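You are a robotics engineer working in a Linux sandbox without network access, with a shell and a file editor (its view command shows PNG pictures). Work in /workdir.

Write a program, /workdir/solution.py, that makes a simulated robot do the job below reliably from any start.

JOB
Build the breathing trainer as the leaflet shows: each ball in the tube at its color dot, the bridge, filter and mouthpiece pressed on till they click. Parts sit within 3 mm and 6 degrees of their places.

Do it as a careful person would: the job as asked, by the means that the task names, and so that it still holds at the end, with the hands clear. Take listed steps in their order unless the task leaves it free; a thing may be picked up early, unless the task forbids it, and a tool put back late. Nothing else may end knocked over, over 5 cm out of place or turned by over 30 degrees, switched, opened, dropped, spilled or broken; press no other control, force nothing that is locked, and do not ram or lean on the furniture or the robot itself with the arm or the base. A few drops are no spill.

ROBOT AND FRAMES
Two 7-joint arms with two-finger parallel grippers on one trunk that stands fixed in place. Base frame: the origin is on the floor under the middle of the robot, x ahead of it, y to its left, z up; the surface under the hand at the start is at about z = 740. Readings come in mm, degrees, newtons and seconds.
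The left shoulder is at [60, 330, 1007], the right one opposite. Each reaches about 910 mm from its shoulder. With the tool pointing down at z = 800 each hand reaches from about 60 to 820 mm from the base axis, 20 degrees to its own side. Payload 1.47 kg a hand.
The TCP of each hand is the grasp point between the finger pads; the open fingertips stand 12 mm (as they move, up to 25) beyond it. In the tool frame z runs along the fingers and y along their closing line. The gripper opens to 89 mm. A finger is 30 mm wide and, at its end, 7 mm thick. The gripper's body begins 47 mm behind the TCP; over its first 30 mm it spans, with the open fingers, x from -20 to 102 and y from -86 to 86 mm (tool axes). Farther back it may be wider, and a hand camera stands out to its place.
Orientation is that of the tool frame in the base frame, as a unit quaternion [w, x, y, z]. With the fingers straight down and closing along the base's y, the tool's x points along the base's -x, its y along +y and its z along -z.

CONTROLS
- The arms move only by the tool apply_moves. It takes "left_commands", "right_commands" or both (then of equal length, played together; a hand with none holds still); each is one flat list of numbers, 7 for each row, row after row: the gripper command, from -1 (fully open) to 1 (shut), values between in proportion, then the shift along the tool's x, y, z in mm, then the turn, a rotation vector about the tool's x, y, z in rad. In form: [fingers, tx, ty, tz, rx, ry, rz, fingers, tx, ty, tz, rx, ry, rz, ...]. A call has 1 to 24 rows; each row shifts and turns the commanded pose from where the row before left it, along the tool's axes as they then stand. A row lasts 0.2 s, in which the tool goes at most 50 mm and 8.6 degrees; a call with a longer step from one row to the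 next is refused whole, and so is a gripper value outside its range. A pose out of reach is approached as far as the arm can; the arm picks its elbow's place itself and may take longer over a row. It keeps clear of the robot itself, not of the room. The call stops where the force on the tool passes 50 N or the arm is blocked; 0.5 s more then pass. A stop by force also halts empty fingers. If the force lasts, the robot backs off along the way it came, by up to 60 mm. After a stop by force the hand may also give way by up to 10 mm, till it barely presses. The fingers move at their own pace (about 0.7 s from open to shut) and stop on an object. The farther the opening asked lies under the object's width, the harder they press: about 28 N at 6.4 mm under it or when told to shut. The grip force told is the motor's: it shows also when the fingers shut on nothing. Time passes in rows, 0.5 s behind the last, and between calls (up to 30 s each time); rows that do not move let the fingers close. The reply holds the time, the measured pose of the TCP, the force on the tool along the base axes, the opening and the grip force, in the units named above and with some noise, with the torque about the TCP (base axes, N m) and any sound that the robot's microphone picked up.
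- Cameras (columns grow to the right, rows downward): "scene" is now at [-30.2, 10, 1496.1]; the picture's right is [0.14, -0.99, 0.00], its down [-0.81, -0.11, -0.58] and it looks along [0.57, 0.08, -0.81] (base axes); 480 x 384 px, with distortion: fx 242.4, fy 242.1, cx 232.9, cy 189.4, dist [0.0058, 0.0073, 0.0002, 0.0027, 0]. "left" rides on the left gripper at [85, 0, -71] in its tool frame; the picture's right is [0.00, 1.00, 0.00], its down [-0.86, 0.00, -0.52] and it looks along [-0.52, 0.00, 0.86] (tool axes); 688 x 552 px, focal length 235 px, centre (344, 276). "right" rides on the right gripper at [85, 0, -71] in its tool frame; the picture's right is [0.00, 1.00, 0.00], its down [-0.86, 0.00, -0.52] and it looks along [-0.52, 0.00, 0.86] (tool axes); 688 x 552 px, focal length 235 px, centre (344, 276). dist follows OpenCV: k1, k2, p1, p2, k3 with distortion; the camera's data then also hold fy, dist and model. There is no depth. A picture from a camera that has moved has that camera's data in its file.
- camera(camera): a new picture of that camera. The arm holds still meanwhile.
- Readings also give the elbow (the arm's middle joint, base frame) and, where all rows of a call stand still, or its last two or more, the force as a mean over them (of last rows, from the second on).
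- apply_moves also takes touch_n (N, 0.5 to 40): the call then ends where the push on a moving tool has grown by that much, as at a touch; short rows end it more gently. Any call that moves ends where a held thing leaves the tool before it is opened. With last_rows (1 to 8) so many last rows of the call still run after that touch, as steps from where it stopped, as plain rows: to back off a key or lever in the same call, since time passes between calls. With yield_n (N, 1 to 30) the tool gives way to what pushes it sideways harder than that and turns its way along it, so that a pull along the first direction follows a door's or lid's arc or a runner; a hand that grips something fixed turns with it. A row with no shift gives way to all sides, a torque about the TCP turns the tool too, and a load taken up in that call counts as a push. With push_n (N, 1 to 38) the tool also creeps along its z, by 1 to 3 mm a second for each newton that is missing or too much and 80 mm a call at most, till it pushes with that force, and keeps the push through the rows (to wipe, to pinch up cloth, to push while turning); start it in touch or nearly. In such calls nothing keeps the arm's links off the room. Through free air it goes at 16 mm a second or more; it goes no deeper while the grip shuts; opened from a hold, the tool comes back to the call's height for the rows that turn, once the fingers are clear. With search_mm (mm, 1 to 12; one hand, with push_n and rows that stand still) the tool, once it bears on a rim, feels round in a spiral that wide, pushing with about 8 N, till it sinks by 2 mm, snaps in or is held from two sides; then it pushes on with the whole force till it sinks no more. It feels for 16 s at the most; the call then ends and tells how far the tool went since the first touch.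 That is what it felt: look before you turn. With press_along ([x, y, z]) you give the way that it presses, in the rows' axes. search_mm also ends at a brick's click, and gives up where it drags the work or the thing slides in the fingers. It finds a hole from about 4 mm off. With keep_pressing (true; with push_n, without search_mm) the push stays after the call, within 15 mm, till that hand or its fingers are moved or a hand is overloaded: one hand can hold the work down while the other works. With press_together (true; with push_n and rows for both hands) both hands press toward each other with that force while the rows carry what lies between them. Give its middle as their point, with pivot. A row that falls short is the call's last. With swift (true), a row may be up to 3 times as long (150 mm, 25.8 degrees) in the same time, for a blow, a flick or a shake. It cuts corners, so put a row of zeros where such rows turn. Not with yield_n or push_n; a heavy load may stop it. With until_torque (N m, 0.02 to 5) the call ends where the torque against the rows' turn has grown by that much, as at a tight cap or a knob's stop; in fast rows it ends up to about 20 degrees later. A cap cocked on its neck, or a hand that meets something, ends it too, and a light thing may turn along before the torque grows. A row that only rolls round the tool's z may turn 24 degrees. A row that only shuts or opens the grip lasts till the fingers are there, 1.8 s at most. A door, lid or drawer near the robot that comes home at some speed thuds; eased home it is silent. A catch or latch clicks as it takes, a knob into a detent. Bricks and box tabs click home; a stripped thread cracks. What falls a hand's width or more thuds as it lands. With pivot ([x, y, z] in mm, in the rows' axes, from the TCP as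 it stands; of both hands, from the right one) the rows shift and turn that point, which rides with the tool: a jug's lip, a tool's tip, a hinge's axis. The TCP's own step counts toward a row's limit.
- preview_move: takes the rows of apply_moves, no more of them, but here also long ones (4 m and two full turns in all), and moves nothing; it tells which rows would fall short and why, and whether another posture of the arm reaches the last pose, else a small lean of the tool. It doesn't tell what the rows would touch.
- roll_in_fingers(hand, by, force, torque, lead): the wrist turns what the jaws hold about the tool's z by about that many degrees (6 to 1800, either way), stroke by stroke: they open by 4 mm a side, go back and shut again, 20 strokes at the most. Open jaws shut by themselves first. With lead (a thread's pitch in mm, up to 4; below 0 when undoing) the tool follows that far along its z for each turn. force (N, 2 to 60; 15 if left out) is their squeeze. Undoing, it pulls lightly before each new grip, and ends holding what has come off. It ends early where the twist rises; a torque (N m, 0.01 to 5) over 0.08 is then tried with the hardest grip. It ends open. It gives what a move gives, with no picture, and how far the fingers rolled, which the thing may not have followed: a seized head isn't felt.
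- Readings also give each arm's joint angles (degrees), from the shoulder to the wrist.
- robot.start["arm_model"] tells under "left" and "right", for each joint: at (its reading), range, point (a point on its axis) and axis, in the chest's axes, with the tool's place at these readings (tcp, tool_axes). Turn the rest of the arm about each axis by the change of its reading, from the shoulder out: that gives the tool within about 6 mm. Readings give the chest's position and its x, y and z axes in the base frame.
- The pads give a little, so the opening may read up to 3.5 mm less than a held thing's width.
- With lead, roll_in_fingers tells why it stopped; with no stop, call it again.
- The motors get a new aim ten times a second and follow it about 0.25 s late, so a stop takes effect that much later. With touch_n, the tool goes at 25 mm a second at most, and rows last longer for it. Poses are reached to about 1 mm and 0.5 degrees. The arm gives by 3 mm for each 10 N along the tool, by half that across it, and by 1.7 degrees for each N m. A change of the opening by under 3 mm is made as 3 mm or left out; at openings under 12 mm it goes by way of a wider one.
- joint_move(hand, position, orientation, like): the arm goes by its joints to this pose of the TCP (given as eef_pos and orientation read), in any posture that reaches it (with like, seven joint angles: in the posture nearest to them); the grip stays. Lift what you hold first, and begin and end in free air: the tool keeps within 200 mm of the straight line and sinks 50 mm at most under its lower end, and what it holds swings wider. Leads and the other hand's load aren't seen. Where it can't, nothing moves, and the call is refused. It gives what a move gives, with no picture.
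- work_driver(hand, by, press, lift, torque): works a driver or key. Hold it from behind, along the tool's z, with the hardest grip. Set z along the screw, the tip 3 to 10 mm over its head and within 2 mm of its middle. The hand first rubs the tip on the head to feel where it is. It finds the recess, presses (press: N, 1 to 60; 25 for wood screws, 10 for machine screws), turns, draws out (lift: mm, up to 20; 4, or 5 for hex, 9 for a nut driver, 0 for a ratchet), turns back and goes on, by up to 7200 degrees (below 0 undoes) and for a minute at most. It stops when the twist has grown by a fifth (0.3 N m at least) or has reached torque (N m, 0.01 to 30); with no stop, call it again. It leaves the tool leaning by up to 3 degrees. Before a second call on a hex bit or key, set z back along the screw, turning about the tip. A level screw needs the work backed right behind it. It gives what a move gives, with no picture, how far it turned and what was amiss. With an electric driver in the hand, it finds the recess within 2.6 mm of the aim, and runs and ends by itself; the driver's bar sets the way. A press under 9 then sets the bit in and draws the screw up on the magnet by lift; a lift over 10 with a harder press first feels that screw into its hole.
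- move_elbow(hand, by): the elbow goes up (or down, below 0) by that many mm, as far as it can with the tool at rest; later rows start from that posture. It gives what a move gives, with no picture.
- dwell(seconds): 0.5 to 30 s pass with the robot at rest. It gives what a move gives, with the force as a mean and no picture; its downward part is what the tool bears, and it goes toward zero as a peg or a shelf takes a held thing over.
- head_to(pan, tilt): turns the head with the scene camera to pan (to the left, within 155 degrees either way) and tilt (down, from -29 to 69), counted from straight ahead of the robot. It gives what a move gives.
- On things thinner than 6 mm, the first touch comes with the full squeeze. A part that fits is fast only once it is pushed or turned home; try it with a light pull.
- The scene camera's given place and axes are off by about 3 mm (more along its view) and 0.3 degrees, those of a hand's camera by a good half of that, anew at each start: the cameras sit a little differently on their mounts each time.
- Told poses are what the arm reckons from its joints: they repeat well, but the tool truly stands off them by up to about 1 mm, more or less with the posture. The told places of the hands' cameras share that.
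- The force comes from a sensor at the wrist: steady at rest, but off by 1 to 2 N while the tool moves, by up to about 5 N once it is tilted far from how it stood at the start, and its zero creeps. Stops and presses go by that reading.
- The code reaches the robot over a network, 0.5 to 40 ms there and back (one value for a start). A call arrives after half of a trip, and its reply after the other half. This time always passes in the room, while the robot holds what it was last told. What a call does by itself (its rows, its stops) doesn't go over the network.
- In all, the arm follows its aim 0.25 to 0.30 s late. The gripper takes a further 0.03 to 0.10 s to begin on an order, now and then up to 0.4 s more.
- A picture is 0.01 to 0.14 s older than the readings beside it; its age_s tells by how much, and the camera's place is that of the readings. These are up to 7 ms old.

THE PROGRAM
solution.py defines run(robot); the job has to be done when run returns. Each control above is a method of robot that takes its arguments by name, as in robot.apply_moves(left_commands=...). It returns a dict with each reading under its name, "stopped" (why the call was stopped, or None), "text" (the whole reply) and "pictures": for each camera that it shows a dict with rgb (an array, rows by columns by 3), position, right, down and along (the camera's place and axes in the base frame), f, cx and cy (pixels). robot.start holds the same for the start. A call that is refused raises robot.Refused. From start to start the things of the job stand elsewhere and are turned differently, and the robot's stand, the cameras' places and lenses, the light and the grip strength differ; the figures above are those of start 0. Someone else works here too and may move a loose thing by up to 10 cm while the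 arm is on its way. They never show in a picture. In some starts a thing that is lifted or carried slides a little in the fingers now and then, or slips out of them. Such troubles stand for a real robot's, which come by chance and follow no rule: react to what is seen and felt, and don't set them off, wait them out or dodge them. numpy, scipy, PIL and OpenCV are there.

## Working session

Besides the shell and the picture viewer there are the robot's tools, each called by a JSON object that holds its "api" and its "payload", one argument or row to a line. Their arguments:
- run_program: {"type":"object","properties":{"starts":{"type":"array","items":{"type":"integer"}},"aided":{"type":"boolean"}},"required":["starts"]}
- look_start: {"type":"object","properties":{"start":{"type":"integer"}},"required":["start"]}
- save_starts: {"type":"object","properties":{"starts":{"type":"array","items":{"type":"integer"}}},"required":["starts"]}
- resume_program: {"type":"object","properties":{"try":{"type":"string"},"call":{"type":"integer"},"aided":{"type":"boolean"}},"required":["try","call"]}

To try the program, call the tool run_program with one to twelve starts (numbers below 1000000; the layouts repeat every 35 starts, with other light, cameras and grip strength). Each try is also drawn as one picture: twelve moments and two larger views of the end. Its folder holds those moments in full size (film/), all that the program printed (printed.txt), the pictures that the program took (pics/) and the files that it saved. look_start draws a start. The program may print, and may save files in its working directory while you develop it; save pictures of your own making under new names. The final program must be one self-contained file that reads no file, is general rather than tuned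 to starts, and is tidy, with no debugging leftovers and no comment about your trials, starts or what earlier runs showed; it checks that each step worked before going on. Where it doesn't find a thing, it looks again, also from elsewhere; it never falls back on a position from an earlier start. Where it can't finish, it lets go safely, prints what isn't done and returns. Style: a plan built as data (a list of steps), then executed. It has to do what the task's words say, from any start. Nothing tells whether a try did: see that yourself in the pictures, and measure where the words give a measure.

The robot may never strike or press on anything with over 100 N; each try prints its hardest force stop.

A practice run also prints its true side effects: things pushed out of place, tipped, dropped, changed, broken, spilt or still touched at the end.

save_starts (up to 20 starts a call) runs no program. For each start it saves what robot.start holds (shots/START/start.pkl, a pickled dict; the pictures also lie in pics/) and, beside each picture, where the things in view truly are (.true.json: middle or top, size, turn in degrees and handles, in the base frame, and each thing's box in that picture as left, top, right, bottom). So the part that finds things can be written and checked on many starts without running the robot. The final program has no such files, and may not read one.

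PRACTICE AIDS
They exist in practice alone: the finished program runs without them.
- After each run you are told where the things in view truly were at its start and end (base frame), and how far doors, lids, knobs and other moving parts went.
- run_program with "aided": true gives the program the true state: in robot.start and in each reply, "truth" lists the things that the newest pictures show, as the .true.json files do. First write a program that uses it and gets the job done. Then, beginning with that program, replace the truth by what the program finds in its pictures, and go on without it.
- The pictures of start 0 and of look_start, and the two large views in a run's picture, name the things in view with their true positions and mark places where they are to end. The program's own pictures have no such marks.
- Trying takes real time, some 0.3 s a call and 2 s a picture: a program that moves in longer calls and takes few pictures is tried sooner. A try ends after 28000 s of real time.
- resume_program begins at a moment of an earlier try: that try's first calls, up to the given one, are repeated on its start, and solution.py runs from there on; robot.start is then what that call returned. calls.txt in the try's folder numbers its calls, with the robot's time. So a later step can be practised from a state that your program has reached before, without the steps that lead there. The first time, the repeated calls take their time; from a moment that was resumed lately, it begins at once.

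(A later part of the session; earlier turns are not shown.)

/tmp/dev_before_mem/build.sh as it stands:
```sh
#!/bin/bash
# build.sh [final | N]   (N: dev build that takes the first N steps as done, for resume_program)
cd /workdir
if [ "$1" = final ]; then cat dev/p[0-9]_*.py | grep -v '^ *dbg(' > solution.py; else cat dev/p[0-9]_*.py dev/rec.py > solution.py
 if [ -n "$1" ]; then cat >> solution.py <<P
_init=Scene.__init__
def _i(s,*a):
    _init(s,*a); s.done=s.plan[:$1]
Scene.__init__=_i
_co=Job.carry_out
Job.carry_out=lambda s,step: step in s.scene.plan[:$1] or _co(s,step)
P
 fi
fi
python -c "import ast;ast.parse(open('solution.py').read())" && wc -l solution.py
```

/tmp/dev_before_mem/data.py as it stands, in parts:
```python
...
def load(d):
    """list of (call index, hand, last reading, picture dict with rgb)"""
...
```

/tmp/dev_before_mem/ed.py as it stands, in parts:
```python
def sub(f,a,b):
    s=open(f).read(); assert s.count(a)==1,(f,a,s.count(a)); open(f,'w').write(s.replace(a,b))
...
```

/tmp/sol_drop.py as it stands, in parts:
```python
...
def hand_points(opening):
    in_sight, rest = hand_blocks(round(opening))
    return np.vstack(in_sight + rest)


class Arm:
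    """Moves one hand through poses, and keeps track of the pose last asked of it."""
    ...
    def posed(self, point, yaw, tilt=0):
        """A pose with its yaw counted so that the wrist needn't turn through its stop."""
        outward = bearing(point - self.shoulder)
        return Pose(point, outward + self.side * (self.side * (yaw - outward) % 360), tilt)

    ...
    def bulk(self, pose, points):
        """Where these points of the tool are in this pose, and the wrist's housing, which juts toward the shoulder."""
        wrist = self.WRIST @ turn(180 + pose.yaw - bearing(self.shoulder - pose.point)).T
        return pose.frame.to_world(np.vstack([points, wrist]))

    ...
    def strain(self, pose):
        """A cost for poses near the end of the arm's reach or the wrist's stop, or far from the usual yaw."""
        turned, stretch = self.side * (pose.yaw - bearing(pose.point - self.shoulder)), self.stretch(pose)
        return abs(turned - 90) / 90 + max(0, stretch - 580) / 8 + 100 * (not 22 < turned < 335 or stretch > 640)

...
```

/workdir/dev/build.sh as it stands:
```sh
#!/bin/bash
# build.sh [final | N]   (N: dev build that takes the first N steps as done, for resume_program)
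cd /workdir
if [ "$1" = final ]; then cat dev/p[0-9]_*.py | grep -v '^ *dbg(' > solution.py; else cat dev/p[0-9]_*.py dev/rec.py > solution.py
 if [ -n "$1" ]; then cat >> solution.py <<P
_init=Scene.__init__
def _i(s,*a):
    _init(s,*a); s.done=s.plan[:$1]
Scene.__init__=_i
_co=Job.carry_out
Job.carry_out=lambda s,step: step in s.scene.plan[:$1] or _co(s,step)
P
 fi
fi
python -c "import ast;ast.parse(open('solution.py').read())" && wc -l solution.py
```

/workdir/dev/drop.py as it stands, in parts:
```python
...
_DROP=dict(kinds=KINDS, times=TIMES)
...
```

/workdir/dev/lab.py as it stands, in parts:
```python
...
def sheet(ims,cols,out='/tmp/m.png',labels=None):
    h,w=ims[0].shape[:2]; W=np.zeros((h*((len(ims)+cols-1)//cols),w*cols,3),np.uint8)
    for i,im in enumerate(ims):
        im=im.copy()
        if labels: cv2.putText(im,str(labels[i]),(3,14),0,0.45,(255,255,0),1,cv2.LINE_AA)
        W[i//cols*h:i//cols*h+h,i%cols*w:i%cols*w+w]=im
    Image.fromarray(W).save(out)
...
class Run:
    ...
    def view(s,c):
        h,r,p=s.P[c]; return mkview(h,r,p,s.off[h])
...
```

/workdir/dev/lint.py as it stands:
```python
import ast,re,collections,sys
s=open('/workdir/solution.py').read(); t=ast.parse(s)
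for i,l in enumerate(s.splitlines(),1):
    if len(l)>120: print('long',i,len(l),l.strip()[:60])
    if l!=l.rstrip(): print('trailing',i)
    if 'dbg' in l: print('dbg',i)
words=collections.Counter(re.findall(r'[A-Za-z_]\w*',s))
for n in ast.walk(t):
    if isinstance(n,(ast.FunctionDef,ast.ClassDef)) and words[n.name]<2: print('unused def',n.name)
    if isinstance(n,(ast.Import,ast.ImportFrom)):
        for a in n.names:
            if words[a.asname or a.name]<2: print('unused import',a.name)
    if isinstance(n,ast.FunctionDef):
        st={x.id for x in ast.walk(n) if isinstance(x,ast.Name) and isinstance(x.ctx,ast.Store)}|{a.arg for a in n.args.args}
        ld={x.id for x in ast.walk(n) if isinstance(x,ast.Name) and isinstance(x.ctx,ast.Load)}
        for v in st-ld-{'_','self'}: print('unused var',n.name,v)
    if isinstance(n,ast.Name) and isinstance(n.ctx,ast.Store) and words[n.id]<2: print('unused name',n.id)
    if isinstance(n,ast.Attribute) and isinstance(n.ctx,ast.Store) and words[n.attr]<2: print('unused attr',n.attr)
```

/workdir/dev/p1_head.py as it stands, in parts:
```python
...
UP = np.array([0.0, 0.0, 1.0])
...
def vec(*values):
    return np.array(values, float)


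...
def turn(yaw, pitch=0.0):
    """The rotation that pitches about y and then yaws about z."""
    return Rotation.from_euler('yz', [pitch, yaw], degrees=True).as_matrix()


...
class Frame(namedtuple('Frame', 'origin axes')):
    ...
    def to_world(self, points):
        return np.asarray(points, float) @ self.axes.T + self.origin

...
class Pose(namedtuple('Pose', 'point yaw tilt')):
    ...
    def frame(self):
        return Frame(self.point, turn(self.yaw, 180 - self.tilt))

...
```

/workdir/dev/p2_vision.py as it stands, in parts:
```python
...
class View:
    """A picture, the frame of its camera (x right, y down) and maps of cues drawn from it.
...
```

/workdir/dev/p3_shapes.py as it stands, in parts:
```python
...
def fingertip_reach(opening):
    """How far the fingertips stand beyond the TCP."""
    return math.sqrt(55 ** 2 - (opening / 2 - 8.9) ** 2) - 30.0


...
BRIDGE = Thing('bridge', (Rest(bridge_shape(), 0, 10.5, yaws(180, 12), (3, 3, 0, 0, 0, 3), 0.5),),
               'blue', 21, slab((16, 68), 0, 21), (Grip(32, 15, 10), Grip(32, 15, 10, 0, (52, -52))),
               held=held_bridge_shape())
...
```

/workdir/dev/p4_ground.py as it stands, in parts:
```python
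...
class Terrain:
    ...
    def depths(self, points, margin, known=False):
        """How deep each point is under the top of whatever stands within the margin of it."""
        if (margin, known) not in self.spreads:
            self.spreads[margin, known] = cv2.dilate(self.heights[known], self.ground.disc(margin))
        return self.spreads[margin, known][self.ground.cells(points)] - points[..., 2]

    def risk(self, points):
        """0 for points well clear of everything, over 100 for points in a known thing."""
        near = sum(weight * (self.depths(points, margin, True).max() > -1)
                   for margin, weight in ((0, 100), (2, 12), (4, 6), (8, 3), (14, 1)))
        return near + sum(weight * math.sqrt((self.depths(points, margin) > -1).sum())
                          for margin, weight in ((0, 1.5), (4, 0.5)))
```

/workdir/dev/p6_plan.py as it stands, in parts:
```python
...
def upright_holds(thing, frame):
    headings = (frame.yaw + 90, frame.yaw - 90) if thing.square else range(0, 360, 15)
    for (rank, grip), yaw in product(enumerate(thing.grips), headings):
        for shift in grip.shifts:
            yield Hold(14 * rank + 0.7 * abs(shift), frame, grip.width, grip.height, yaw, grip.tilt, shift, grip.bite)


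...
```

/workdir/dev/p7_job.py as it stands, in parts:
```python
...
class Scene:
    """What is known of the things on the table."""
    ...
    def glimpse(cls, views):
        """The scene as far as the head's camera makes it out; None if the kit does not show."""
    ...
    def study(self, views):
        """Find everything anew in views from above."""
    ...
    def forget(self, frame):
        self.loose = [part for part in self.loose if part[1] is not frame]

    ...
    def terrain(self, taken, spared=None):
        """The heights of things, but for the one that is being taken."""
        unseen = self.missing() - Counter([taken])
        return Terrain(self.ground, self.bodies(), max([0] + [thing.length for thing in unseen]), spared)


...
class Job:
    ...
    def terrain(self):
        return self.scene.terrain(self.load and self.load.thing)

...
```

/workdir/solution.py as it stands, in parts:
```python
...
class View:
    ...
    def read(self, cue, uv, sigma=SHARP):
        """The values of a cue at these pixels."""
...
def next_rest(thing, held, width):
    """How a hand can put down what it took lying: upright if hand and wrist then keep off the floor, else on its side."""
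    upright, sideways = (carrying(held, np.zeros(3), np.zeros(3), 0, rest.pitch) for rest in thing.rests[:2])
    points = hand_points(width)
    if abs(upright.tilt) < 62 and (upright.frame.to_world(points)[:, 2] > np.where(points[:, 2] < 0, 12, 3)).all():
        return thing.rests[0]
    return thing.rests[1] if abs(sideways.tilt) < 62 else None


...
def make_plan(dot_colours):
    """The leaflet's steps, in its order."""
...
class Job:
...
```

```bash
cd /workdir; cat > /tmp/eg.py <<'E'
from lab import *
import lab
R=Run('036_start721')
c=[c for c in R.P if R.P[c][0]=='scene'][0]; p=R.P[c][2]
sc=Scene.glimpse([View(p,p['position'])]); sc.done=sc.plan[:6]
cs=[c for c in R.P if 236<=c<=256 and R.P[c][0]!='scene']
views=[R.view(c) for c in cs]
sc.study(views)
print(sc.base.origin,[(t.name,f.origin.round(),round(f.yaw)) for t,f in sc.loose])
class Rb: start={}
th,fr=[x for x in sc.loose if x[0] is BRIDGE][0]
sc.forget(fr); terrain=sc.terrain(th,fr.to_world(th.body))
for name in('left','right'):
    arm=Arm(Rb,name)
    for hold in upright_holds(th,fr):
        contact = vec(hold.shift, 0, fingertip_reach(hold.width) - hold.bite)
        point = hold.frame.to_world(hold.height * UP) - turn(hold.yaw, 180 - hold.tilt) @ contact
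        pose = arm.posed(point, hold.yaw, hold.tilt)
        pts=np.vstack([hand_points(hold.width + 8), hand_points(hold.width)])
        b=arm.bulk(pose,pts); d=terrain.depths(b,0,True)
        print(name,round(hold.yaw),hold.shift,hold.cost,round(arm.strain(pose),1),round(terrain.risk(b),1),b[d.argmax()].round(),d.max().round())
sheet([np.ascontiguousarray(v.raw[::-1,::-1]) for v in views],2)
E
dev/py /tmp/eg.py
```

```text
[407.56  19.32 749.  ] [('bridge', array([335., -40., 749.]), -1), ('filter', array([ 416., -155.,  749.]), 0), ('mouthpiece', array([ 368., -105.,  749.]), -107)]
left 89 0 0.0 0.6 147.3 [363. -25. 755.] 10.0
left 89 4 2.8 0.6 147.4 [363. -21. 755.] 10.0
left 89 -4 2.8 0.6 146.8 [363. -29. 755.] 10.0
left 89 8 5.6 0.6 147.6 [363. -17. 755.] 10.0
left 89 -8 5.6 0.6 145.6 [363. -33. 755.] 10.0
left -91 0 0.0 2.6 147.3 [363. -55. 755.] 10.0
left -91 4 2.8 2.6 146.8 [363. -55. 755.] 10.0
left -91 -4 2.8 2.6 147.4 [363. -51. 755.] 10.0
left -91 8 5.6 2.6 145.6 [363. -56. 755.] 10.0
left -91 -8 5.6 2.6 147.6 [363. -47. 755.] 10.0
left 89 52 50.4 0.5 148.4 [364.  27. 755.] 10.0
left 89 -52 50.4 0.6 170.9 [358. -96. 754.] 80.0
left -91 52 50.4 2.6 170.8 [ 356. -107.  754.] 80.0
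left -91 -52 50.4 2.5 148.4 [363.  -3. 755.] 10.0
right 89 0 0.0 2.5 147.3 [363. -25. 755.] 10.0
right 89 4 2.8 2.5 147.4 [363. -21. 755.] 10.0
right 89 -4 2.8 2.5 146.8 [363. -29. 755.] 10.0
right 89 8 5.6 2.5 147.6 [363. -17. 755.] 10.0
right 89 -8 5.6 2.5 145.6 [363. -33. 755.] 10.0
right -91 0 0.0 0.5 147.3 [363. -55. 755.] 10.0
right -91 4 2.8 0.5 146.8 [363. -55. 755.] 10.0
right -91 -4 2.8 0.5 147.4 [363. -51. 755.] 10.0
right -91 8 5.6 0.5 145.6 [363. -56. 755.] 10.0
right -91 -8 5.6 0.5 147.6 [363. -47. 755.] 10.0
right 89 52 50.4 2.6 148.4 [364.  27. 755.] 10.0
right 89 -52 50.4 2.5 170.9 [358. -96. 754.] 80.0
right -91 52 50.4 0.5 170.8 [ 356. -107.  754.] 80.0
right -91 -52 50.4 0.6 148.4 [363.  -3. 755.] 10.0
```

View /tmp/m.png

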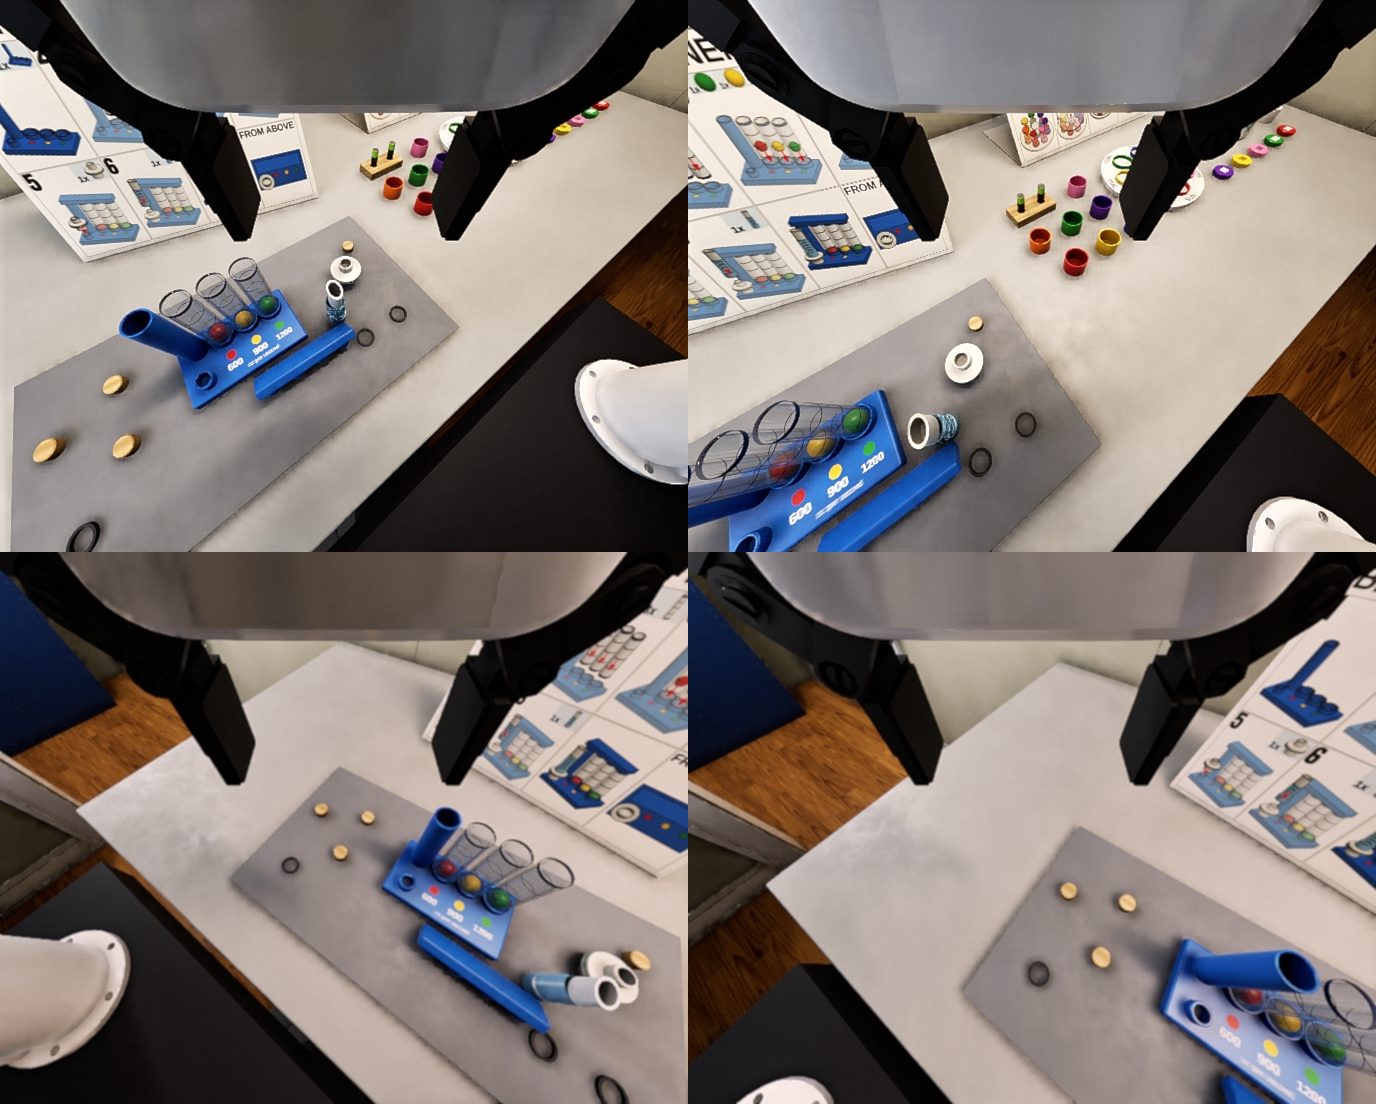

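```bash
cd /workdir
cd dev; python - <<'E'
from ed import *
sub(A if False else P, '''    """How a hand can put down what it took lying: upright if hand and wrist then keep off the floor, else on its side."""''','''    """How a part taken lying can be put down: upright if hand and wrist then keep off the floor, else on its side."""''')
E
cd ..; cat dev/ed.py | head -20; dev/build.sh final; python dev/lint.py
dev/build.sh; { echo "KINDS=('filter',);TIMES=3"; cat dev/drop.py; cat <<'E'
_uh=upright_holds
def upright_holds(thing, frame):
    hs=list(_uh(thing,frame))
    if thing is BRIDGE and not _DROP.get('ended'):
        return [h for h in hs if abs(h.shift)>20]
    return hs
_pd=Job.put_down
def _p(s):
    if s.load.thing is BRIDGE: _DROP['ended']=True
    return _pd(s)
Job.put_down=_p
E
} >> solution.py; python -c "import ast;ast.parse(open('solution.py').read())"
```

```text
def sub(f,a,b):
    s=open(f).read(); assert s.count(a)==1,(f,a,s.count(a)); open(f,'w').write(s.replace(a,b))
def between(f,a,b,new):
    s=open(f).read(); i=s.index(a); j=s.index(b,i); open(f,'w').write(s[:i]+new+s[j:])
H,V,S,G,A,P,J=['/workdir/dev/'+n+'.py' for n in 'p1_head p2_vision p3_shapes p4_ground p5_arm p6_plan p7_job'.split()]
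1725 solution.py
1789 solution.py
```

{"api": "run_program", "payload": {
  "starts": [702,710,714,718],
  "aided": true
}}

```text
start 702: the program ran to its end; ended at 1478 s after 1052 calls; force stops 0; side effects: none; picture: runs/037_start702/film.png
truly, at the start (base frame, mm): air tube middle [534.0, 66.0, 801.0], turned -135.0 degrees; float ball middle [337.0, -203.0, 760.0], turned 123.0 degrees; air tube middle [470.0, 190.0, 801.0], turned -90.0 degrees; float ball middle [326.0, 166.0, 760.0], turned -104.0 degrees; air tube middle [430.0, 83.0, 801.0], turned 88.0 degrees; float ball middle [291.0, -112.0, 751.0], turned 63.0 degrees; top bridge middle [351.0, 36.0, 759.0], turned -100.0 degrees; air filter middle [410.0, -160.0, 768.0], turned -166.0 degrees; hose mouthpiece middle [533.0, -205.0, 762.0], turned 110.0 degrees; trainer base middle [458.0, -30.0, 809.0], turned -90.0 degrees; trainer kit board middle [440.0, -30.0, 750.0], turned -90.0 degrees; breathing trainer leaflet middle [778.0, 75.0, 873.0], turned -97.0 degrees
truly, at the end (base frame, mm): air tube middle [480.0, -47.0, 817.0], turned -110.0 degrees; float ball middle [480.0, -13.0, 776.0], turned 132.0 degrees; air tube middle [480.0, -81.0, 817.0], turned -76.0 degrees; float ball middle [479.0, -47.0, 776.0], turned -135.0 degrees; air tube middle [479.0, -13.0, 817.0], turned 104.0 degrees; float ball middle [480.0, -82.0, 776.0], turned 61.0 degrees; top bridge middle [480.0, -30.0, 873.0], turned -90.0 degrees; air filter middle [821.0, -473.0, 760.0], turned -55.0 degrees; hose mouthpiece middle [441.0, -155.0, 791.0], turned -91.0 degrees; day cup middle [510.0, -424.0, 755.0], turned -90.0 degrees; day cup middle [510.0, -497.0, 755.0],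 turned -90.0 degrees; day cup middle [580.0, -403.0, 755.0], turned -90.0 degrees; day cup middle [580.0, -475.0, 755.0], turned -90.0 degrees; day cup middle [510.0, -570.0, 755.0], turned -90.0 degrees; day cup middle [580.0, -547.0, 755.0], turned -90.0 degrees; timer battery middle [660.0, -417.0, 769.0], turned -90.0 degrees
tube at the red dot: something is in the way of the left hand
bridge on the tubes: the left arm stopped in row 7 (left hand): the held thing left the tool; the commanded pose is now the measured one
filter on the port: the right arm dropped it on purpose
filter on the port: the filter is not where it was
filter on the port: the right arm dropped it on purpose
filter on the port: the right arm dropped it on purpose
filter on the port: the filter is not to be seen
filter on the port: the filter is not to be seen
filter on the port: the filter is not to be seen
not done: filter on the port
mouthpiece on the filter: the filter is not where it was
mouthpiece on the filter: the filter is not where it was
mouthpiece on the filter: the filter is not where it was
mouthpiece on the filter: the filter is not where it was
mouthpiece on the filter: the filter is not where it was
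mouthpiece on the filter: the filter is not where it was
mouthpiece on the filter: the filter is not where it was
not done: mouthpiece on the filter

start 710: the program ran to its end; ended at 650 s after 482 calls; force stops 0; side effects: none; picture: runs/037_start710/film.png
truly, at the start (base frame, mm): air tube middle [513.0, 98.0, 801.0], turned 77.0 degrees; float ball middle [407.0, -191.0, 760.0], turned -179.0 degrees; air tube middle [470.0, 190.0, 801.0], turned -90.0 degrees; float ball middle [335.0, 201.0, 760.0], turned -176.0 degrees; air tube middle [430.0, 80.0, 801.0], turned -134.0 degrees; float ball middle [322.0, -128.0, 760.0], turned 116.0 degrees; top bridge middle [346.0, 63.0, 759.0], turned 91.0 degrees; air filter middle [455.0, -170.0, 768.0], turned -90.0 degrees; hose mouthpiece middle [572.0, -167.0, 761.0], turned 90.0 degrees; trainer base middle [458.0, -30.0, 809.0], turned -90.0 degrees; trainer kit board middle [440.0, -30.0, 750.0], turned -90.0 degrees
truly, at the end (base frame, mm): air tube middle [479.0, -47.0, 817.0], turned 91.0 degrees; float ball middle [479.0, -12.0, 776.0], turned -164.0 degrees; air tube middle [479.0, -81.0, 817.0], turned -76.0 degrees; float ball middle [479.0, -47.0, 776.0], turned 78.0 degrees; air tube middle [479.0, -13.0, 817.0], turned -105.0 degrees; float ball middle [478.0, -80.0, 776.0], turned 175.0 degrees; top bridge middle [479.0, -30.0, 873.0], turned 90.0 degrees; air filter middle [436.0, 22.0, 785.0], turned -75.0 degrees; hose mouthpiece middle [436.0, 22.0, 834.0], turned -90.0 degrees; day cup middle [510.0, -424.0, 755.0], turned -90.0 degrees; day cup middle [510.0, -497.0, 755.0], turned -90.0 degrees; day cup middle [580.0, -403.0, 755.0], turned -90.0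 degrees; day cup middle [580.0, -475.0, 755.0], turned -90.0 degrees; day cup middle [510.0, -570.0, 755.0], turned -90.0 degrees; day cup middle [580.0, -547.0, 755.0], turned -90.0 degrees; timer battery middle [660.0, -417.0, 769.0], turned -90.0 degrees
filter on the port: the right arm dropped it on purpose
filter on the port: the right arm dropped it on purpose
filter on the port: the right arm dropped it on purpose

start 714: the program ran to its end; ended at 624 s after 487 calls; force stops 0; side effects: none; picture: runs/037_start714/film.png
truly, at the start (base frame, mm): air tube middle [483.0, 134.0, 801.0], turned 149.0 degrees; float ball middle [326.0, -218.0, 760.0], turned 127.0 degrees; air tube middle [419.0, 206.0, 801.0], turned -179.0 degrees; float ball middle [281.0, 242.0, 760.0], turned 36.0 degrees; air tube middle [350.0, 155.0, 801.0], turned -162.0 degrees; float ball middle [261.0, -111.0, 760.0], turned -45.0 degrees; top bridge middle [315.0, 12.0, 759.0], turned -72.0 degrees; air filter middle [385.0, -132.0, 768.0], turned 140.0 degrees; hose mouthpiece middle [475.0, -219.0, 761.0], turned 153.0 degrees; trainer base middle [408.0, 20.0, 809.0], turned -90.0 degrees; trainer kit board middle [390.0, 20.0, 750.0], turned -90.0 degrees; day cup middle [530.0, -353.0, 755.0], turned -90.0 degrees; day cup middle [460.0, -374.0, 755.0], turned -90.0 degrees; timer battery middle [610.0, -367.0, 769.0], turned -90.0 degrees; day cup middle [530.0, -425.0, 755.0], turned -90.0 degrees; battery block middle [610.0, -390.0, 749.0], turned -90.0 degrees
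truly, at the end (base frame, mm): air tube middle [430.0, 37.0, 817.0], turned -179.0 degrees; float ball middle [430.0, 37.0, 776.0], turned -128.0 degrees; air tube middle [430.0, -31.0, 817.0], turned -165.0 degrees; float ball middle [430.0, 3.0, 776.0], turned -84.0 degrees; air tube middle [430.0, 3.0, 817.0], turned -132.0 degrees; float ball middle [431.0, -30.0, 776.0], turned 0.0 degrees; top bridge middle [430.0, 20.0, 873.0], turned 90.0 degrees; air filter middle [386.0, 71.0, 785.0], turned 88.0 degrees; hose mouthpiece middle [386.0, 72.0, 834.0], turned 89.0 degrees; day cup middle [460.0, -374.0, 755.0], turned -90.0 degrees; day cup middle [460.0, -447.0, 755.0], turned -90.0 degrees; day cup middle [530.0, -353.0, 755.0], turned -90.0 degrees; day cup middle [530.0, -425.0, 755.0], turned -90.0 degrees; day cup middle [460.0, -520.0, 755.0], turned -90.0 degrees; day cup middle [530.0, -497.0, 755.0], turned -90.0 degrees; timer battery middle [610.0, -367.0, 769.0], turned -90.0 degrees
filter on the port: the right arm dropped it on purpose
filter on the port: the right arm dropped it on purpose
filter on the port: the right arm dropped it on purpose

start 718: the program ran to its end; ended at 694 s after 548 calls; force stops 0; side effects: none; picture: runs/037_start718/film.png
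truly, at the start (base frame, mm): air tube middle [536.0, 89.0, 801.0], turned 142.0 degrees; float ball middle [410.0, -253.0, 760.0], turned -40.0 degrees; air tube middle [470.0, 190.0, 801.0], turned -90.0 degrees; float ball middle [337.0, 160.0, 760.0], turned 58.0 degrees; air tube middle [442.0, 101.0, 801.0], turned -88.0 degrees; float ball middle [256.0, -114.0, 751.0], turned -173.0 degrees; top bridge middle [355.0, -10.0, 759.0], turned -90.0 degrees; air filter middle [432.0, -147.0, 768.0], turned -167.0 degrees; hose mouthpiece middle [528.0, -196.0, 761.0], turned -174.0 degrees; trainer base middle [458.0, -30.0, 809.0], turned -90.0 degrees; trainer kit board middle [440.0, -30.0, 750.0], turned -90.0 degrees; breathing trainer leaflet middle [745.0, -154.0, 873.0], turned -87.0 degrees; day cup middle [510.0, -424.0, 755.0], turned -90.0 degrees; day cup middle [580.0, -403.0, 755.0], turned -90.0 degrees; timer battery middle [660.0, -417.0, 769.0], turned -90.0 degrees; day cup middle [510.0, -497.0, 755.0], turned -90.0 degrees
truly, at the end (base frame, mm): air tube middle [479.0, -48.0, 817.0], turned 157.0 degrees; float ball middle [479.0, -15.0, 776.0], turned -10.0 degrees; air tube middle [479.0, -82.0, 817.0], turned -76.0 degrees; float ball middle [479.0, -48.0, 776.0], turned 42.0 degrees; air tube middle [479.0, -14.0, 817.0], turned -59.0 degrees; float ball middle [479.0, -81.0, 776.0], turned -157.0 degrees; top bridge middle [479.0, -31.0, 873.0], turned -90.0 degrees; air filter middle [435.0, 21.0, 785.0], turned -171.0 degrees; hose mouthpiece middle [436.0, 21.0, 833.0], turned -91.0 degrees; day cup middle [510.0, -424.0, 755.0], turned -90.0 degrees; day cup middle [510.0, -497.0, 755.0], turned -90.0 degrees; day cup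 middle [580.0, -403.0, 755.0], turned -90.0 degrees; day cup middle [580.0, -475.0, 755.0], turned -90.0 degrees; day cup middle [510.0, -570.0, 755.0], turned -90.0 degrees; day cup middle [580.0, -547.0, 755.0], turned -90.0 degrees; timer battery middle [660.0, -417.0, 769.0], turned -90.0 degrees
bridge on the tubes: the left arm stopped in row 6 (left hand): the held thing left the tool; the commanded pose is now the measured one
filter on the port: the right arm dropped it on purpose
filter on the port: the right arm dropped it on purpose
filter on the port: the right arm dropped it on purpose
```

```bash
cd /workdir; for s in 702 710 714 718; do echo == $s; grep -n "grasp bridge\|SETBACK\|in hand bridge\|spot\|found bridge\|found filter\|DROP\|closed" runs/037_start$s/dbg.txt | awk -F'[][]' '$2>60' | cut -c1-200 | grep -v "closed 2[0-9]\." | head -50; done
```

```text
== 702
46:[70] SETBACK something is in the way of the left hand
56:[91]   found bridge [351.38  36.96 759.5 ] 0.0 0.75
57:[91]   found filter [ 410.33 -159.39  768.5 ] 0.0 0.68
160:[286] grasp bridge left cost 50.72 [360.68  88.12 778.54] 79.71 0 48 [52.    0.   14.54] refused 0
163:[291] grasp bridge left cost 50.72 [360.36  86.53 778.54] 79.49 0 48 [52.    0.   14.54] refused 0
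165:[295] closed 31.9 [ 0.44 -0.63 -0.34] [ 0.4 -0.2  0.5]
166:[297] spot 0 [420.44 185.4  759.5 ] 120.0 0.0 11.76
167:[298] SETBACK the left arm stopped in row 7 (left hand): the held thing left the tool; the commanded pose is now the measured one
174:[319]   found filter [ 410.17 -159.75  768.5 ] 0.0 0.69
176:[319]   found bridge [372.21  83.53 759.5 ] 0.0 0.72
179:[322] grasp bridge left cost 0.48 [372.21  83.53 778.54] 94.77 0 48 [ 0.    0.   14.54] refused 0
182:[327] grasp bridge left cost 0.47 [372.7   84.49 778.54] 93.79 0 48 [ 0.    0.   14.54] refused 0
184:[331] closed 31.9 [-0.5   0.31  0.86] [ 0.  -0.1  0.4]
187:[336] in hand bridge foot off [-2.52  0.07  0.4 ] turn [ 0.02 -0.    0.  ] score 0.59 0.55 w 31.9 
204:[366] closed 45.5 [-0.1   0.89  0.29] [-0.5 -0.6 -0.2]
206:[369] DROP filter row 9 [-39.01   2.45 158.32]
207:[370] SETBACK the right arm dropped it on purpose
215:[391]   found filter [382.74   7.89 770.21] 129.8 0.45
223:[404] closed 45.2 [ 0.05  0.12 -0.21] [ 0.1 -0.7 -0.1]
224:[407] spot 60 [ 440.71 -174.57  771.  ] -30.0 38.39 7.02
233:[425] SETBACK the filter is not where it was
241:[446]   found filter [ 411.73 -193.35  771.77] 59.21 0.4
250:[461] closed 45.2 [-0.08  0.8   0.02] [0.2 0.  0.5]
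251:[463] spot 0 [ 520.73 -154.87  768.5 ] -270.0 43.01 7.64
261:[484] closed 45.5 [-0.55  0.37  0.39] [0.7 0.4 0.6]
263:[487] DROP filter row 3 [  60.21 -120.96  115.28]
264:[488] SETBACK the right arm dropped it on purpose
272:[509]   found filter [ 658.79 -193.43  759.5 ] 0.0 0.49
280:[521] closed 45.5 [ 0.44 -0.61 -0.41] [ 0.  -0.7 -0.2]
282:[524] DROP filter row 4 [ 167.05 -138.25  108.53]
283:[525] SETBACK the right arm dropped it on purpose
308:[586] SETBACK the filter is not to be seen
333:[647] SETBACK the filter is not to be seen
358:[708] SETBACK the filter is not to be seen
373:[739] closed 16.8 [ 0.41 -0.52  0.5 ] [ 0.6 -0.2  0. ]
378:[744] SETBACK the filter is not where it was
379:[746] spot 0 [ 460.57 -175.56  791.5 ] -60.0 0.17 3.96
398:[788] closed 16.8 [-0.38 -0.71  0.3 ] [ 0.9 -0.3 -0.1]
403:[793] SETBACK the filter is not where it was
404:[795] spot 0 [ 440.81 -234.8   791.5 ] -90.0 0.12 6.79
423:[837] closed 16.8 [ 0.26  0.07 -1.2 ] [ 0.9 -0.4  0. ]
428:[842] SETBACK the filter is not where it was
429:[844] spot 0 [ 460.21 -175.33  791.5 ] -60.0 0.43 5.94
448:[886] closed 16.8 [-0.41 -0.21  0.2 ] [ 1.  -0.2  0.2]
453:[891] SETBACK the filter is not where it was
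454:[893] spot 0 [ 440.87 -235.31  791.5 ] -90.0 -0.02 6.79
473:[935] closed 17.1 [-0.1  -0.43  0.1 ] [ 0.7 -0.3  0.3]
478:[940] SETBACK the filter is not where it was
479:[942] spot 0 [ 440.41 -155.61  791.5 ] -90.0 0.46 5.95
498:[984] closed 17.1 [-0.28  0.78  0.6 ] [ 1.1 -0.2 -0.1]
== 710
118:[228] grasp bridge left cost 50.83 [343.91 114.83 778.54] 91.22 0 48 [52.    0.   14.54] refused 0
121:[233] grasp bridge left cost 50.82 [344.73 114.18 778.54] 91.03 0 48 [52.    0.   14.54] refused 0
123:[237] closed 31.8 [-0.23 -0.38  0.16] [0.2 0.  0.3]
124:[239] spot 0 [418.26 185.61 759.5 ] 120.0 0.0 11.65
128:[247] grasp bridge left cost 3.94 [418.26 185.61 778.54] 120.0 0 40 [ 0.    0.   14.54] refused 0
131:[252] grasp bridge left cost 4.2 [418.43 184.92 778.54] 120.07 0 40 [ 0.    0.   14.54] refused 0
133:[256] closed 31.8 [ 0.27  0.28 -0.84] [0.1 0.2 0.6]
136:[261] in hand bridge foot off [-0.17 -0.01 -0.02] turn [0.04 0.47 0.  ] score 0.63 0.63 w 31.8 
153:[292] closed 45.5 [0.45 0.28 0.29] [ 0.   0.5 -0.1]
155:[295] DROP filter row 6 [  -5.57 -117.46  169.76]
156:[296] SETBACK the right arm dropped it on purpose
164:[317]   found filter [ 446.98 -144.13  768.5 ] 0.0 0.68
175:[336] closed 45.5 [-0.33  0.94 -0.71] [-0.1  0.5  0.1]
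177:[339] DROP filter row 6 [  -9.02 -116.41  169.76]
178:[340] SETBACK the right arm dropped it on purpose
186:[362]   found filter [ 446.56 -142.38  768.5 ] 0.0 0.69
194:[375] closed 45.5 [ 0.39 -0.64  0.19] [0.1 0.9 0.2]
196:[378] DROP filter row 9 [-16.23 -96.63 173.51]
197:[379] SETBACK the right arm dropped it on purpose
205:[401]   found filter [ 443.35 -123.21  768.5 ] 0.0 0.67
232:[450] closed 16.6 [ 0.03 -0.05 -0.1 ] [-0.1  0.8  0.1]
== 714
117:[226] grasp bridge right cost 50.86 [301.16  62.74 778.54] -72.68 0 48 [-52.     0.    14.54] refused 0
120:[231] grasp bridge right cost 50.85 [301.18  58.04 778.54] -72.48 0 48 [-52.     0.    14.54] refused 0
122:[235] closed 31.9 [ 0.62 -0.14  0.26] [ 0.3 -0.3  0. ]
123:[237] spot 0 [289.91 176.71 759.5 ] 0.0 0.0 9.27
128:[247] grasp bridge left cost 1.33 [289.91 176.71 778.54] 0.0 0 48 [ 0.    0.   14.54] refused 0
131:[252] grasp bridge left cost 0.62 [286.19 176.31 778.54] -0.23 0 48 [ 0.    0.   14.54] refused 0
133:[256] closed 31.9 [-0.59  0.49  0.26] [-0.7 -0.1  0.4]
136:[261] in hand bridge foot off [-0.31 -0.15  0.19] turn [-0.02  0.59  0.  ] score 0.66 0.67 w 31.9 
154:[292] closed 45.6 [0.52 0.24 0.29] [ 0.4 -0.4 -0.1]
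156:[295] DROP filter row 2 [ -29.16 -134.6    97.99]
157:[296] SETBACK the right arm dropped it on purpose
165:[317]   found filter [ 386.46 -125.27  768.5 ] 0.0 0.69
173:[330] closed 45.2 [-0.18  0.13  0.09] [ 0.1 -0.6 -0.4]
175:[333] DROP filter row 4 [ -26.27 -131.25  113.85]
176:[334] SETBACK the right arm dropped it on purpose
184:[356]   found filter [ 383.82 -105.82  768.5 ] 0.0 0.7
192:[368] closed 45.6 [ 0.38  0.29 -0.21] [ 0.4 -0.4  0.1]
194:[371] DROP filter row 3 [ -32.52 -107.57  114.98]
195:[372] SETBACK the right arm dropped it on purpose
203:[393]   found filter [382.88 -91.82 768.5 ] 0.0 0.69
211:[406] closed 45.6 [ 0.51  0.3  -0.21] [ 0.4 -0.7  0.3]
242:[456] closed 16.7 [ 0.59 -0.69  0.3 ] [ 0.1 -0.8 -0.1]
== 718
117:[228] grasp bridge left cost 50.88 [355.37  43.48 778.54] 89.13 0 48 [52.    0.   14.54] refused 0
120:[233] grasp bridge left cost 50.89 [354.75  42.33 778.54] 89.9 0 48 [52.    0.   14.54] refused 0
122:[237] closed 31.9 [-0.45 -0.03 -0.44] [-0.2  0.3  1.2]
123:[239] spot 0 [338.64 125.71 759.5 ] 150.0 0.0 10.63
124:[240] SETBACK the left arm stopped in row 6 (left hand): the held thing left the tool; the commanded pose is now the measured one
131:[261]   found filter [ 431.3  -145.73  768.5 ] 0.0 0.69
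133:[261]   found bridge [351.29   3.34 759.5 ] 0.0 0.68
136:[264] grasp bridge left cost 0.61 [351.29   3.34 778.54] 96.98 0 48 [ 0.    0.   14.54] refused 0
139:[269] grasp bridge left cost 0.61 [351.49   4.49 778.54] 97.08 0 48 [ 0.    0.   14.54] refused 0
141:[273] closed 31.9 [-0.49 -0.59 -0.44] [ 0.3 -0.3  0.3]
144:[278] in hand bridge foot off [-1.94 -0.14 -0.16] turn [-0.01 -0.43  0.  ] score 0.65 0.64 w 31.9 
163:[311] DROP filter row 2 [ -30.53 -106.44  118.99]
164:[312] SETBACK the right arm dropped it on purpose
172:[333]   found filter [ 432.59 -142.9   768.5 ] 0.0 0.69
182:[349] DROP filter row 4 [-25.71 -98.   154.08]
183:[350] SETBACK the right arm dropped it on purpose
191:[372]   found filter [ 342.47 -111.74  770.46] 130.61 0.43
200:[387] closed 45.9 [-0.03  0.08 -0.62] [-0.2 -0.1  0.6]
201:[390] spot 60 [ 418.73 -173.88  771.  ] -30.0 37.82 9.09
212:[412] closed 45.6 [ 0.38 -0.49 -0.6 ] [-0.4 -0.1  0.5]
213:[414] spot 0 [ 438.73 -253.88  768.5 ] -270.0 42.18 7.44
223:[435] closed 45.6 [-0.02  0.62  0.49] [ 0.   0.3 -0.3]
225:[438] DROP filter row 4 [ -24.85 -197.61  121.67]
226:[439] SETBACK the right arm dropped it on purpose
234:[460]   found filter [ 438.26 -238.31  768.5 ] 0.0 0.67
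242:[472] closed 45.3 [-0.04 -0.07  0.49] [-0.1 -0.1  0.2]
267:[513] closed 16.7 [ 0.15  0.15 -0.9 ] [-0.1  0.   0.3]
```

```bash
cd /workdir; sed -n 1,62p runs/037_start702/dbg.txt | grep -v travel | cut -c1-330; sed -n 60,72p runs/037_start702/calls.txt | cut -c1-200; cat dev/calls.py
```

```text
[3] overview [454.63 -27.76 749.  ] 0.37 [432.74 -28.08 749.  ] 0.54
[3] leaflet [674.74  88.06 740.  ] -8.65 0.89
[12] lens left [ 1.27  0.67 -0.24]
[23] lens right [ 0.54 -1.31 -1.22]
[23] base [458.26 -29.66 749.  ] -0.16 0.78
[23]   found red ball [ 337.   -202.65  760.  ] 0.0 0.83
[23]   found yellow ball [326.08 166.87 760.  ] 0.0 0.87
[23]   found green ball [ 290.83 -111.64  751.  ] 0.0 0.81
[23]   found bridge [351.16  36.77 759.5 ] 0.0 0.73
[23]   found filter [ 410.01 -159.62  768.5 ] 0.0 0.68
[23]   found mouthpiece [ 531.56 -204.59  765.02] 90.19 0.49
[23]   found tube [533.65  65.29 801.5 ] 0.0 0.37
[23]   found tube [470.37 189.9  801.5 ] 0.0 0.32
[23]   found tube [429.99  83.83 801.5 ] 0.0 0.3
[23] survey [('red ball', [337.0, -203.0, 760.0], 0), ('yellow ball', [326.0, 167.0, 760.0], 0), ('green ball', [291.0, -112.0, 751.0], 0), ('bridge', [351.0, 37.0, 760.0], 0), ('filter', [410.0, -160.0, 768.0], 0), ('mouthpiece', [532.0, -205.0, 765.0], 90), ('tube', [534.0, 65.0, 802.0], 0), ('tube', [470.0, 190.0, 802.0], 0),
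[24] grasp mouthpiece right cost 8.71 [ 527.89 -194.75  783.02] -69.55 35 40 [ 5.41  0.   18.2 ] refused 0
[31] hover mouthpiece [ 532.53 -203.86  763.36] -262.78 90.6 shift 2.06 score 0.48
[32] grasp mouthpiece right cost 1.34 [ 528.98 -193.97  781.32] -70.3 35 40 [ 5.41  0.   18.2 ] refused 0
[36] closed 23.2 [ 0.02 -1.03 -0.52] [-0.5 -0.1 -1.1]
[38] spot 0 [ 440.2 -255.   791.5] -90.0 -55.6 5.22
[41] in hand mouthpiece foot off [-1.26 -0.16  0.2 ] turn [-0.13  0.79  2.84] score 0.48 0.48 w 23.2 
[44] down [ 0.06 -0.81  1.8 ] [-0.3  0.1 -0.2]
[46] eased [-0.2  0.4 -0.4]
[51] grasp tube left cost 0.04 [429.99  83.83 852.76] 60.0 0 44 [ 0.    0.   11.76] refused 0
[55] hover tube [429.92  82.67 801.5 ] 0.0 0.0 shift 1.17 score 0.35
[56] grasp tube left cost 0.04 [429.92  82.67 852.76] 60.0 0 44 [ 0.    0.   11.76] refused 0
[60] closed 28.1 [-0.02 -0.77  0.34] [ 0.4  0.3 -0.1]
[61] stance [np.float64(1.4934925842637665), np.float64(2.911008981286847)]
[65] in hand tube foot off [0.72 0.45 0.12] turn [ 0.19 -0.6  -0.  ] score 0.36 0.36 w 28.1 
[65] base [458.77 -30.19 749.  ] -0.14 0.78
[68] in hand tube foot off [-0.2  -0.25 -0.04] turn [-0.15  0.09 -0.  ] score 0.34 0.34 w 28.1 
[68] base [458.4 -30.3 749. ] -0.11 0.78
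[70] SETBACK something is in the way of the left hand
[91] base [458.21 -29.34 749.  ] -0.1 0.77
[91]   found red ball [ 337.32 -202.57  760.  ] 0.0 0.84
[91]   found yellow ball [325.89 166.89 760.  ] 0.0 0.87
[91]   found green ball [ 290.81 -111.44  751.  ] 0.0 0.81
[91]   found bridge [351.38  36.96 759.5 ] 0.0 0.75
[91]   found filter [ 410.33 -159.39  768.5 ] 0.0 0.68
[91]   found tube [533.63  65.53 801.5 ] 0.0 0.37
[91]   found tube [470.18 190.1  801.5 ] 0.0 0.32
[91]   found mouthpiece [ 440.75 -256.21  791.5 ] 0.0 0.5
[91]   found tube [477.07 -13.11 817.  ] 0.0 0.32
[91] survey [('red ball', [337.0, -203.0, 760.0], 0), ('yellow ball', [326.0, 167.0, 760.0], 0), ('green ball', [291.0, -111.0, 751.0], 0), ('bridge', [351.0, 37.0, 760.0], 0), ('filter', [410.0, -159.0, 768.0], 0), ('tube', [534.0, 66.0, 802.0], 0), ('tube', [470.0, 190.0, 802.0], 0), ('mouthpiece', [441.0, -256.0, 792.0], 0), 
60 93.0 s apply_moves
61 94.0 s apply_moves
62 96.3 s apply_moves
63 97.1 s apply_moves
64 98.1 s dwell
65 98.1 s camera
66 102.9 s apply_moves
67 103.9 s dwell
68 103.9 s camera
69 105.8 s apply_moves
70 106.9 s apply_moves
71 108.1 s apply_moves
72 109.4 s apply_moves
# calls.py run from to
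from lab import *
d=glob.glob(f'/workdir/runs/{sys.argv[1]}*')[0]
log=pickle.load(open(d+'/rec.pkl','rb'))
for i in range(int(sys.argv[2]),min(len(log),int(sys.argv[3])+1)):
    n,k,r=log[i]
    h='left' if 'left_commands' in k or k.get('hand')=='left' or k.get('camera')=='left' else 'right' if 'right_commands' in k or k.get('hand')=='right' or k.get('camera')=='right' else globals().get('h','left')
    if isinstance(r,tuple): print(i,n,r); continue
    rows=len(k.get(h+'_commands',[]))//7
    if n=='preview_move': print(i,n,r['text'][:150].replace('\n',' ')); continue
    if h+'_eef_pos' not in r: print(i,n,k); continue
    print(i,n[:5],h[0],rows,{a:b for a,b in k.items() if 'commands' not in a and a not in('like','position','orientation','hand')},'t',r['time'],r[h+'_eef_pos'],'F',r[h+'_force'],'M',r[h+'_moment'],'w',r[h+'_width'],r[h+'_gripper_force'],r['stopped'] or '',[l for l in r['text'].splitlines() if l.startswith('heard')] or '')
```

```bash
cd /workdir; dev/py dev/calls.py 037_start702 63 76 | cut -c1-330; cat dev/raw.py; dev/py dev/raw.py 037_start702 2 1 0 65 68 2>&1 | tail -3; sed -n 62,85p runs/037_start702/dbg.txt | grep -v travel | cut -c1-250
```

```text
63 apply l 1 {'touch_n': 5} t 97.1 [408.4, -13.5, 988.5] F [0.2, 0.3, -0.4] M [-0.05, 0.04, 0.0] w 28.1 27.9  
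64 dwell l 0 {'seconds': 0.5} t 98.1 [408.5, -13.5, 988.6] F [0.0, 0.3, -0.2] M [-0.05, 0.01, 0.0] w 28.1 28.1  
65 camera {'camera': 'left'}
66 apply l 20 {'touch_n': 5} t 102.9 [408.3, -13.6, 890.6] F [-0.4, -0.1, -0.3] M [0.02, -0.06, 0.0] w 28.1 28.0  
67 dwell l 0 {'seconds': 0.5} t 103.9 [408.3, -13.5, 890.9] F [0.1, 0.0, -0.3] M [0.0, 0.02, 0.01] w 28.1 27.7  
68 camera {'camera': 'left'}
69 apply l 6 {} t 105.8 [478.9, -13.6, 890.4] F [-0.2, 0.3, 0.7] M [-0.08, 0.04, -0.02] w 27.5 26.3  
70 apply l 2 {'touch_n': 5} t 106.9 [479.1, -13.5, 890.5] F [-0.3, 0.4, 0.7] M [-0.01, 0.07, 0.0] w 27.5 27.6 stopped in row 2 (left hand): the force on the tool changed by as much as was asked; the commanded pose now lies on the row's line, as far along as the tool got 
71 apply l 3 {} t 108.1 [478.6, -13.9, 915.7] F [0.1, 0.1, -0.2] M [-0.02, 0.02, -0.01] w 0.0 21.5 stopped in row 3 (left hand): the held thing left the tool; the commanded pose is now the measured one 
72 apply l 1 {} t 109.4 [478.6, -14.0, 915.8] F [0.1, 0.0, -0.3] M [0.0, 0.01, -0.01] w 88.7 0.1  
73 preview_move every row is in reach
74 apply l 8 {} t 111.5 [379.8, 80.1, 999.6] F [-0.2, 0.0, -0.4] M [0.0, 0.0, -0.01] w 88.7 0.1  
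75 dwell l 0 {'seconds': 0.5} t 112.5 [379.7, 80.0, 999.5] F [0.0, -0.1, -0.1] M [0.0, 0.0, 0.0] w 88.7 0.1  
76 camera {'camera': 'left'}
# raw.py run cols scale crop(x0,y0,x1,y1 in upright picture or -) calls...
from lab import *
d=glob.glob(f'/workdir/runs/{sys.argv[1]}*')[0]; cols=int(sys.argv[2]); sc=float(sys.argv[3]); crop=sys.argv[4]
log,P=load(d); P={c:p for c,h,r,p in P}; ims=[]
for c in map(int,sys.argv[5:]):
    im=P[c]['rgb']; im=im if 'dist' in P[c] else im[::-1,::-1]
    if crop!='-': x0,y0,x1,y1=map(int,crop.split(',')); im=im[y0:y1,x0:x1]
    ims.append(cv2.resize(np.ascontiguousarray(im),None,fx=sc,fy=sc,interpolation=cv2.INTER_CUBIC if sc>1 else cv2.INTER_AREA))
sheet(ims,cols,labels=sys.argv[5:])
    if crop!='-': x0,y0,x1,y1=map(int,crop.split(',')); im=im[y0:y1,x0:x1]
                  ^^^^^^^^^^^
ValueError: not enough values to unpack (expected 4, got 1)
[91] survey [('red ball', [337.0, -203.0, 760.0], 0), ('yellow ball', [326.0, 167.0, 760.0], 0), ('green ball', [291.0, -111.0, 751.0], 0), ('bridge', [351.0, 37.0, 760.0], 0), ('filter', [410.0, -159.0, 768.0], 0), ('tube', [534.0, 66.0, 802.0], 0),
[94] grasp tube left cost 1.44 [477.07 -13.11 868.26] 90.0 0 44 [ 0.    0.   11.76] refused 0
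[98] hover tube [477.99 -13.48 817.  ] 0.0 0.0 shift 0.99 score 0.28
[99] grasp tube left cost 1.44 [477.99 -13.48 868.26] 90.0 0 44 [ 0.    0.   11.76] refused 0
[103] closed 27.3 [ 0.01 -1.92 -0.86] [ 0.2  0.  -0.1]
[104] stance [np.float64(1.4951858747539144), np.float64(2.912545446127579)]
[108] in hand tube foot off [0.95 0.48 0.19] turn [ 0.19 -0.54 -0.  ] score 0.36 0.36 w 27.3 
[108] base [458.41 -30.04 749.  ] -0.05 0.77
[112] in hand tube foot off [-0.02 -0.17  0.  ] turn [-0.06 -0.07  0.  ] score 0.32 0.32 w 27.3 
[112] base [458.31 -30.44 749.  ] -0.16 0.78
[116] thread [0. 0. 0.] short 9.87 off [0.04 0.37] F [-0.3 -0.1  0.1] 
[117] push 5.97 [-0.7  0.3  2.9] 
[118] push 5.67 [-1.2  0.6  4.3] 
[120] thread [0.  1.5 0. ] short 0.17 off [0.34 1.17] F [-0.1 -0.3  0.6] 
[122] eased [-0.9 -0.2  0.4]
[128] seated tube at the red dot [0.43 0.59 0.  ] 0.0 0.27
[129] grasp tube left cost 0.16 [533.63  65.53 852.76] 75.0 0 44 [ 0.    0.   11.76] refused 0
[133] hover tube [533.89  65.4  801.5 ] 0.0 0.0 shift 0.29 score 0.36
[134] grasp tube left cost 0.16 [533.89  65.4  852.76] 75.0 0 44 [ 0.    0.   11.76] refused 0
```

```bash
cd /workdir
dev/build.sh final; python dev/lint.py; cp solution.py dev/final_v2.py; grep -n -i "dbg\|debug\|trial\|start [0-9]\|run [0-9]\|open(\|pickle\|truth" solution.py; python - <<'E'
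import importlib.util,time
t=time.time(); s=importlib.util.spec_from_file_location('s','/workdir/solution.py'); m=importlib.util.module_from_spec(s); import sys; sys.modules['s']=m; s.loader.exec_module(m); print('import ok',round(time.time()-t,1),[x.name for x in m.make_plan(m.BALL_COLOURS)])
E
```

```text
1725 solution.py
import ok 0.3 ['tube at the red dot', 'tube at the yellow dot', 'tube at the green dot', 'red ball in its tube', 'yellow ball in its tube', 'green ball in its tube', 'bridge on the tubes', 'filter on the port', 'mouthpiece on the filter']
```

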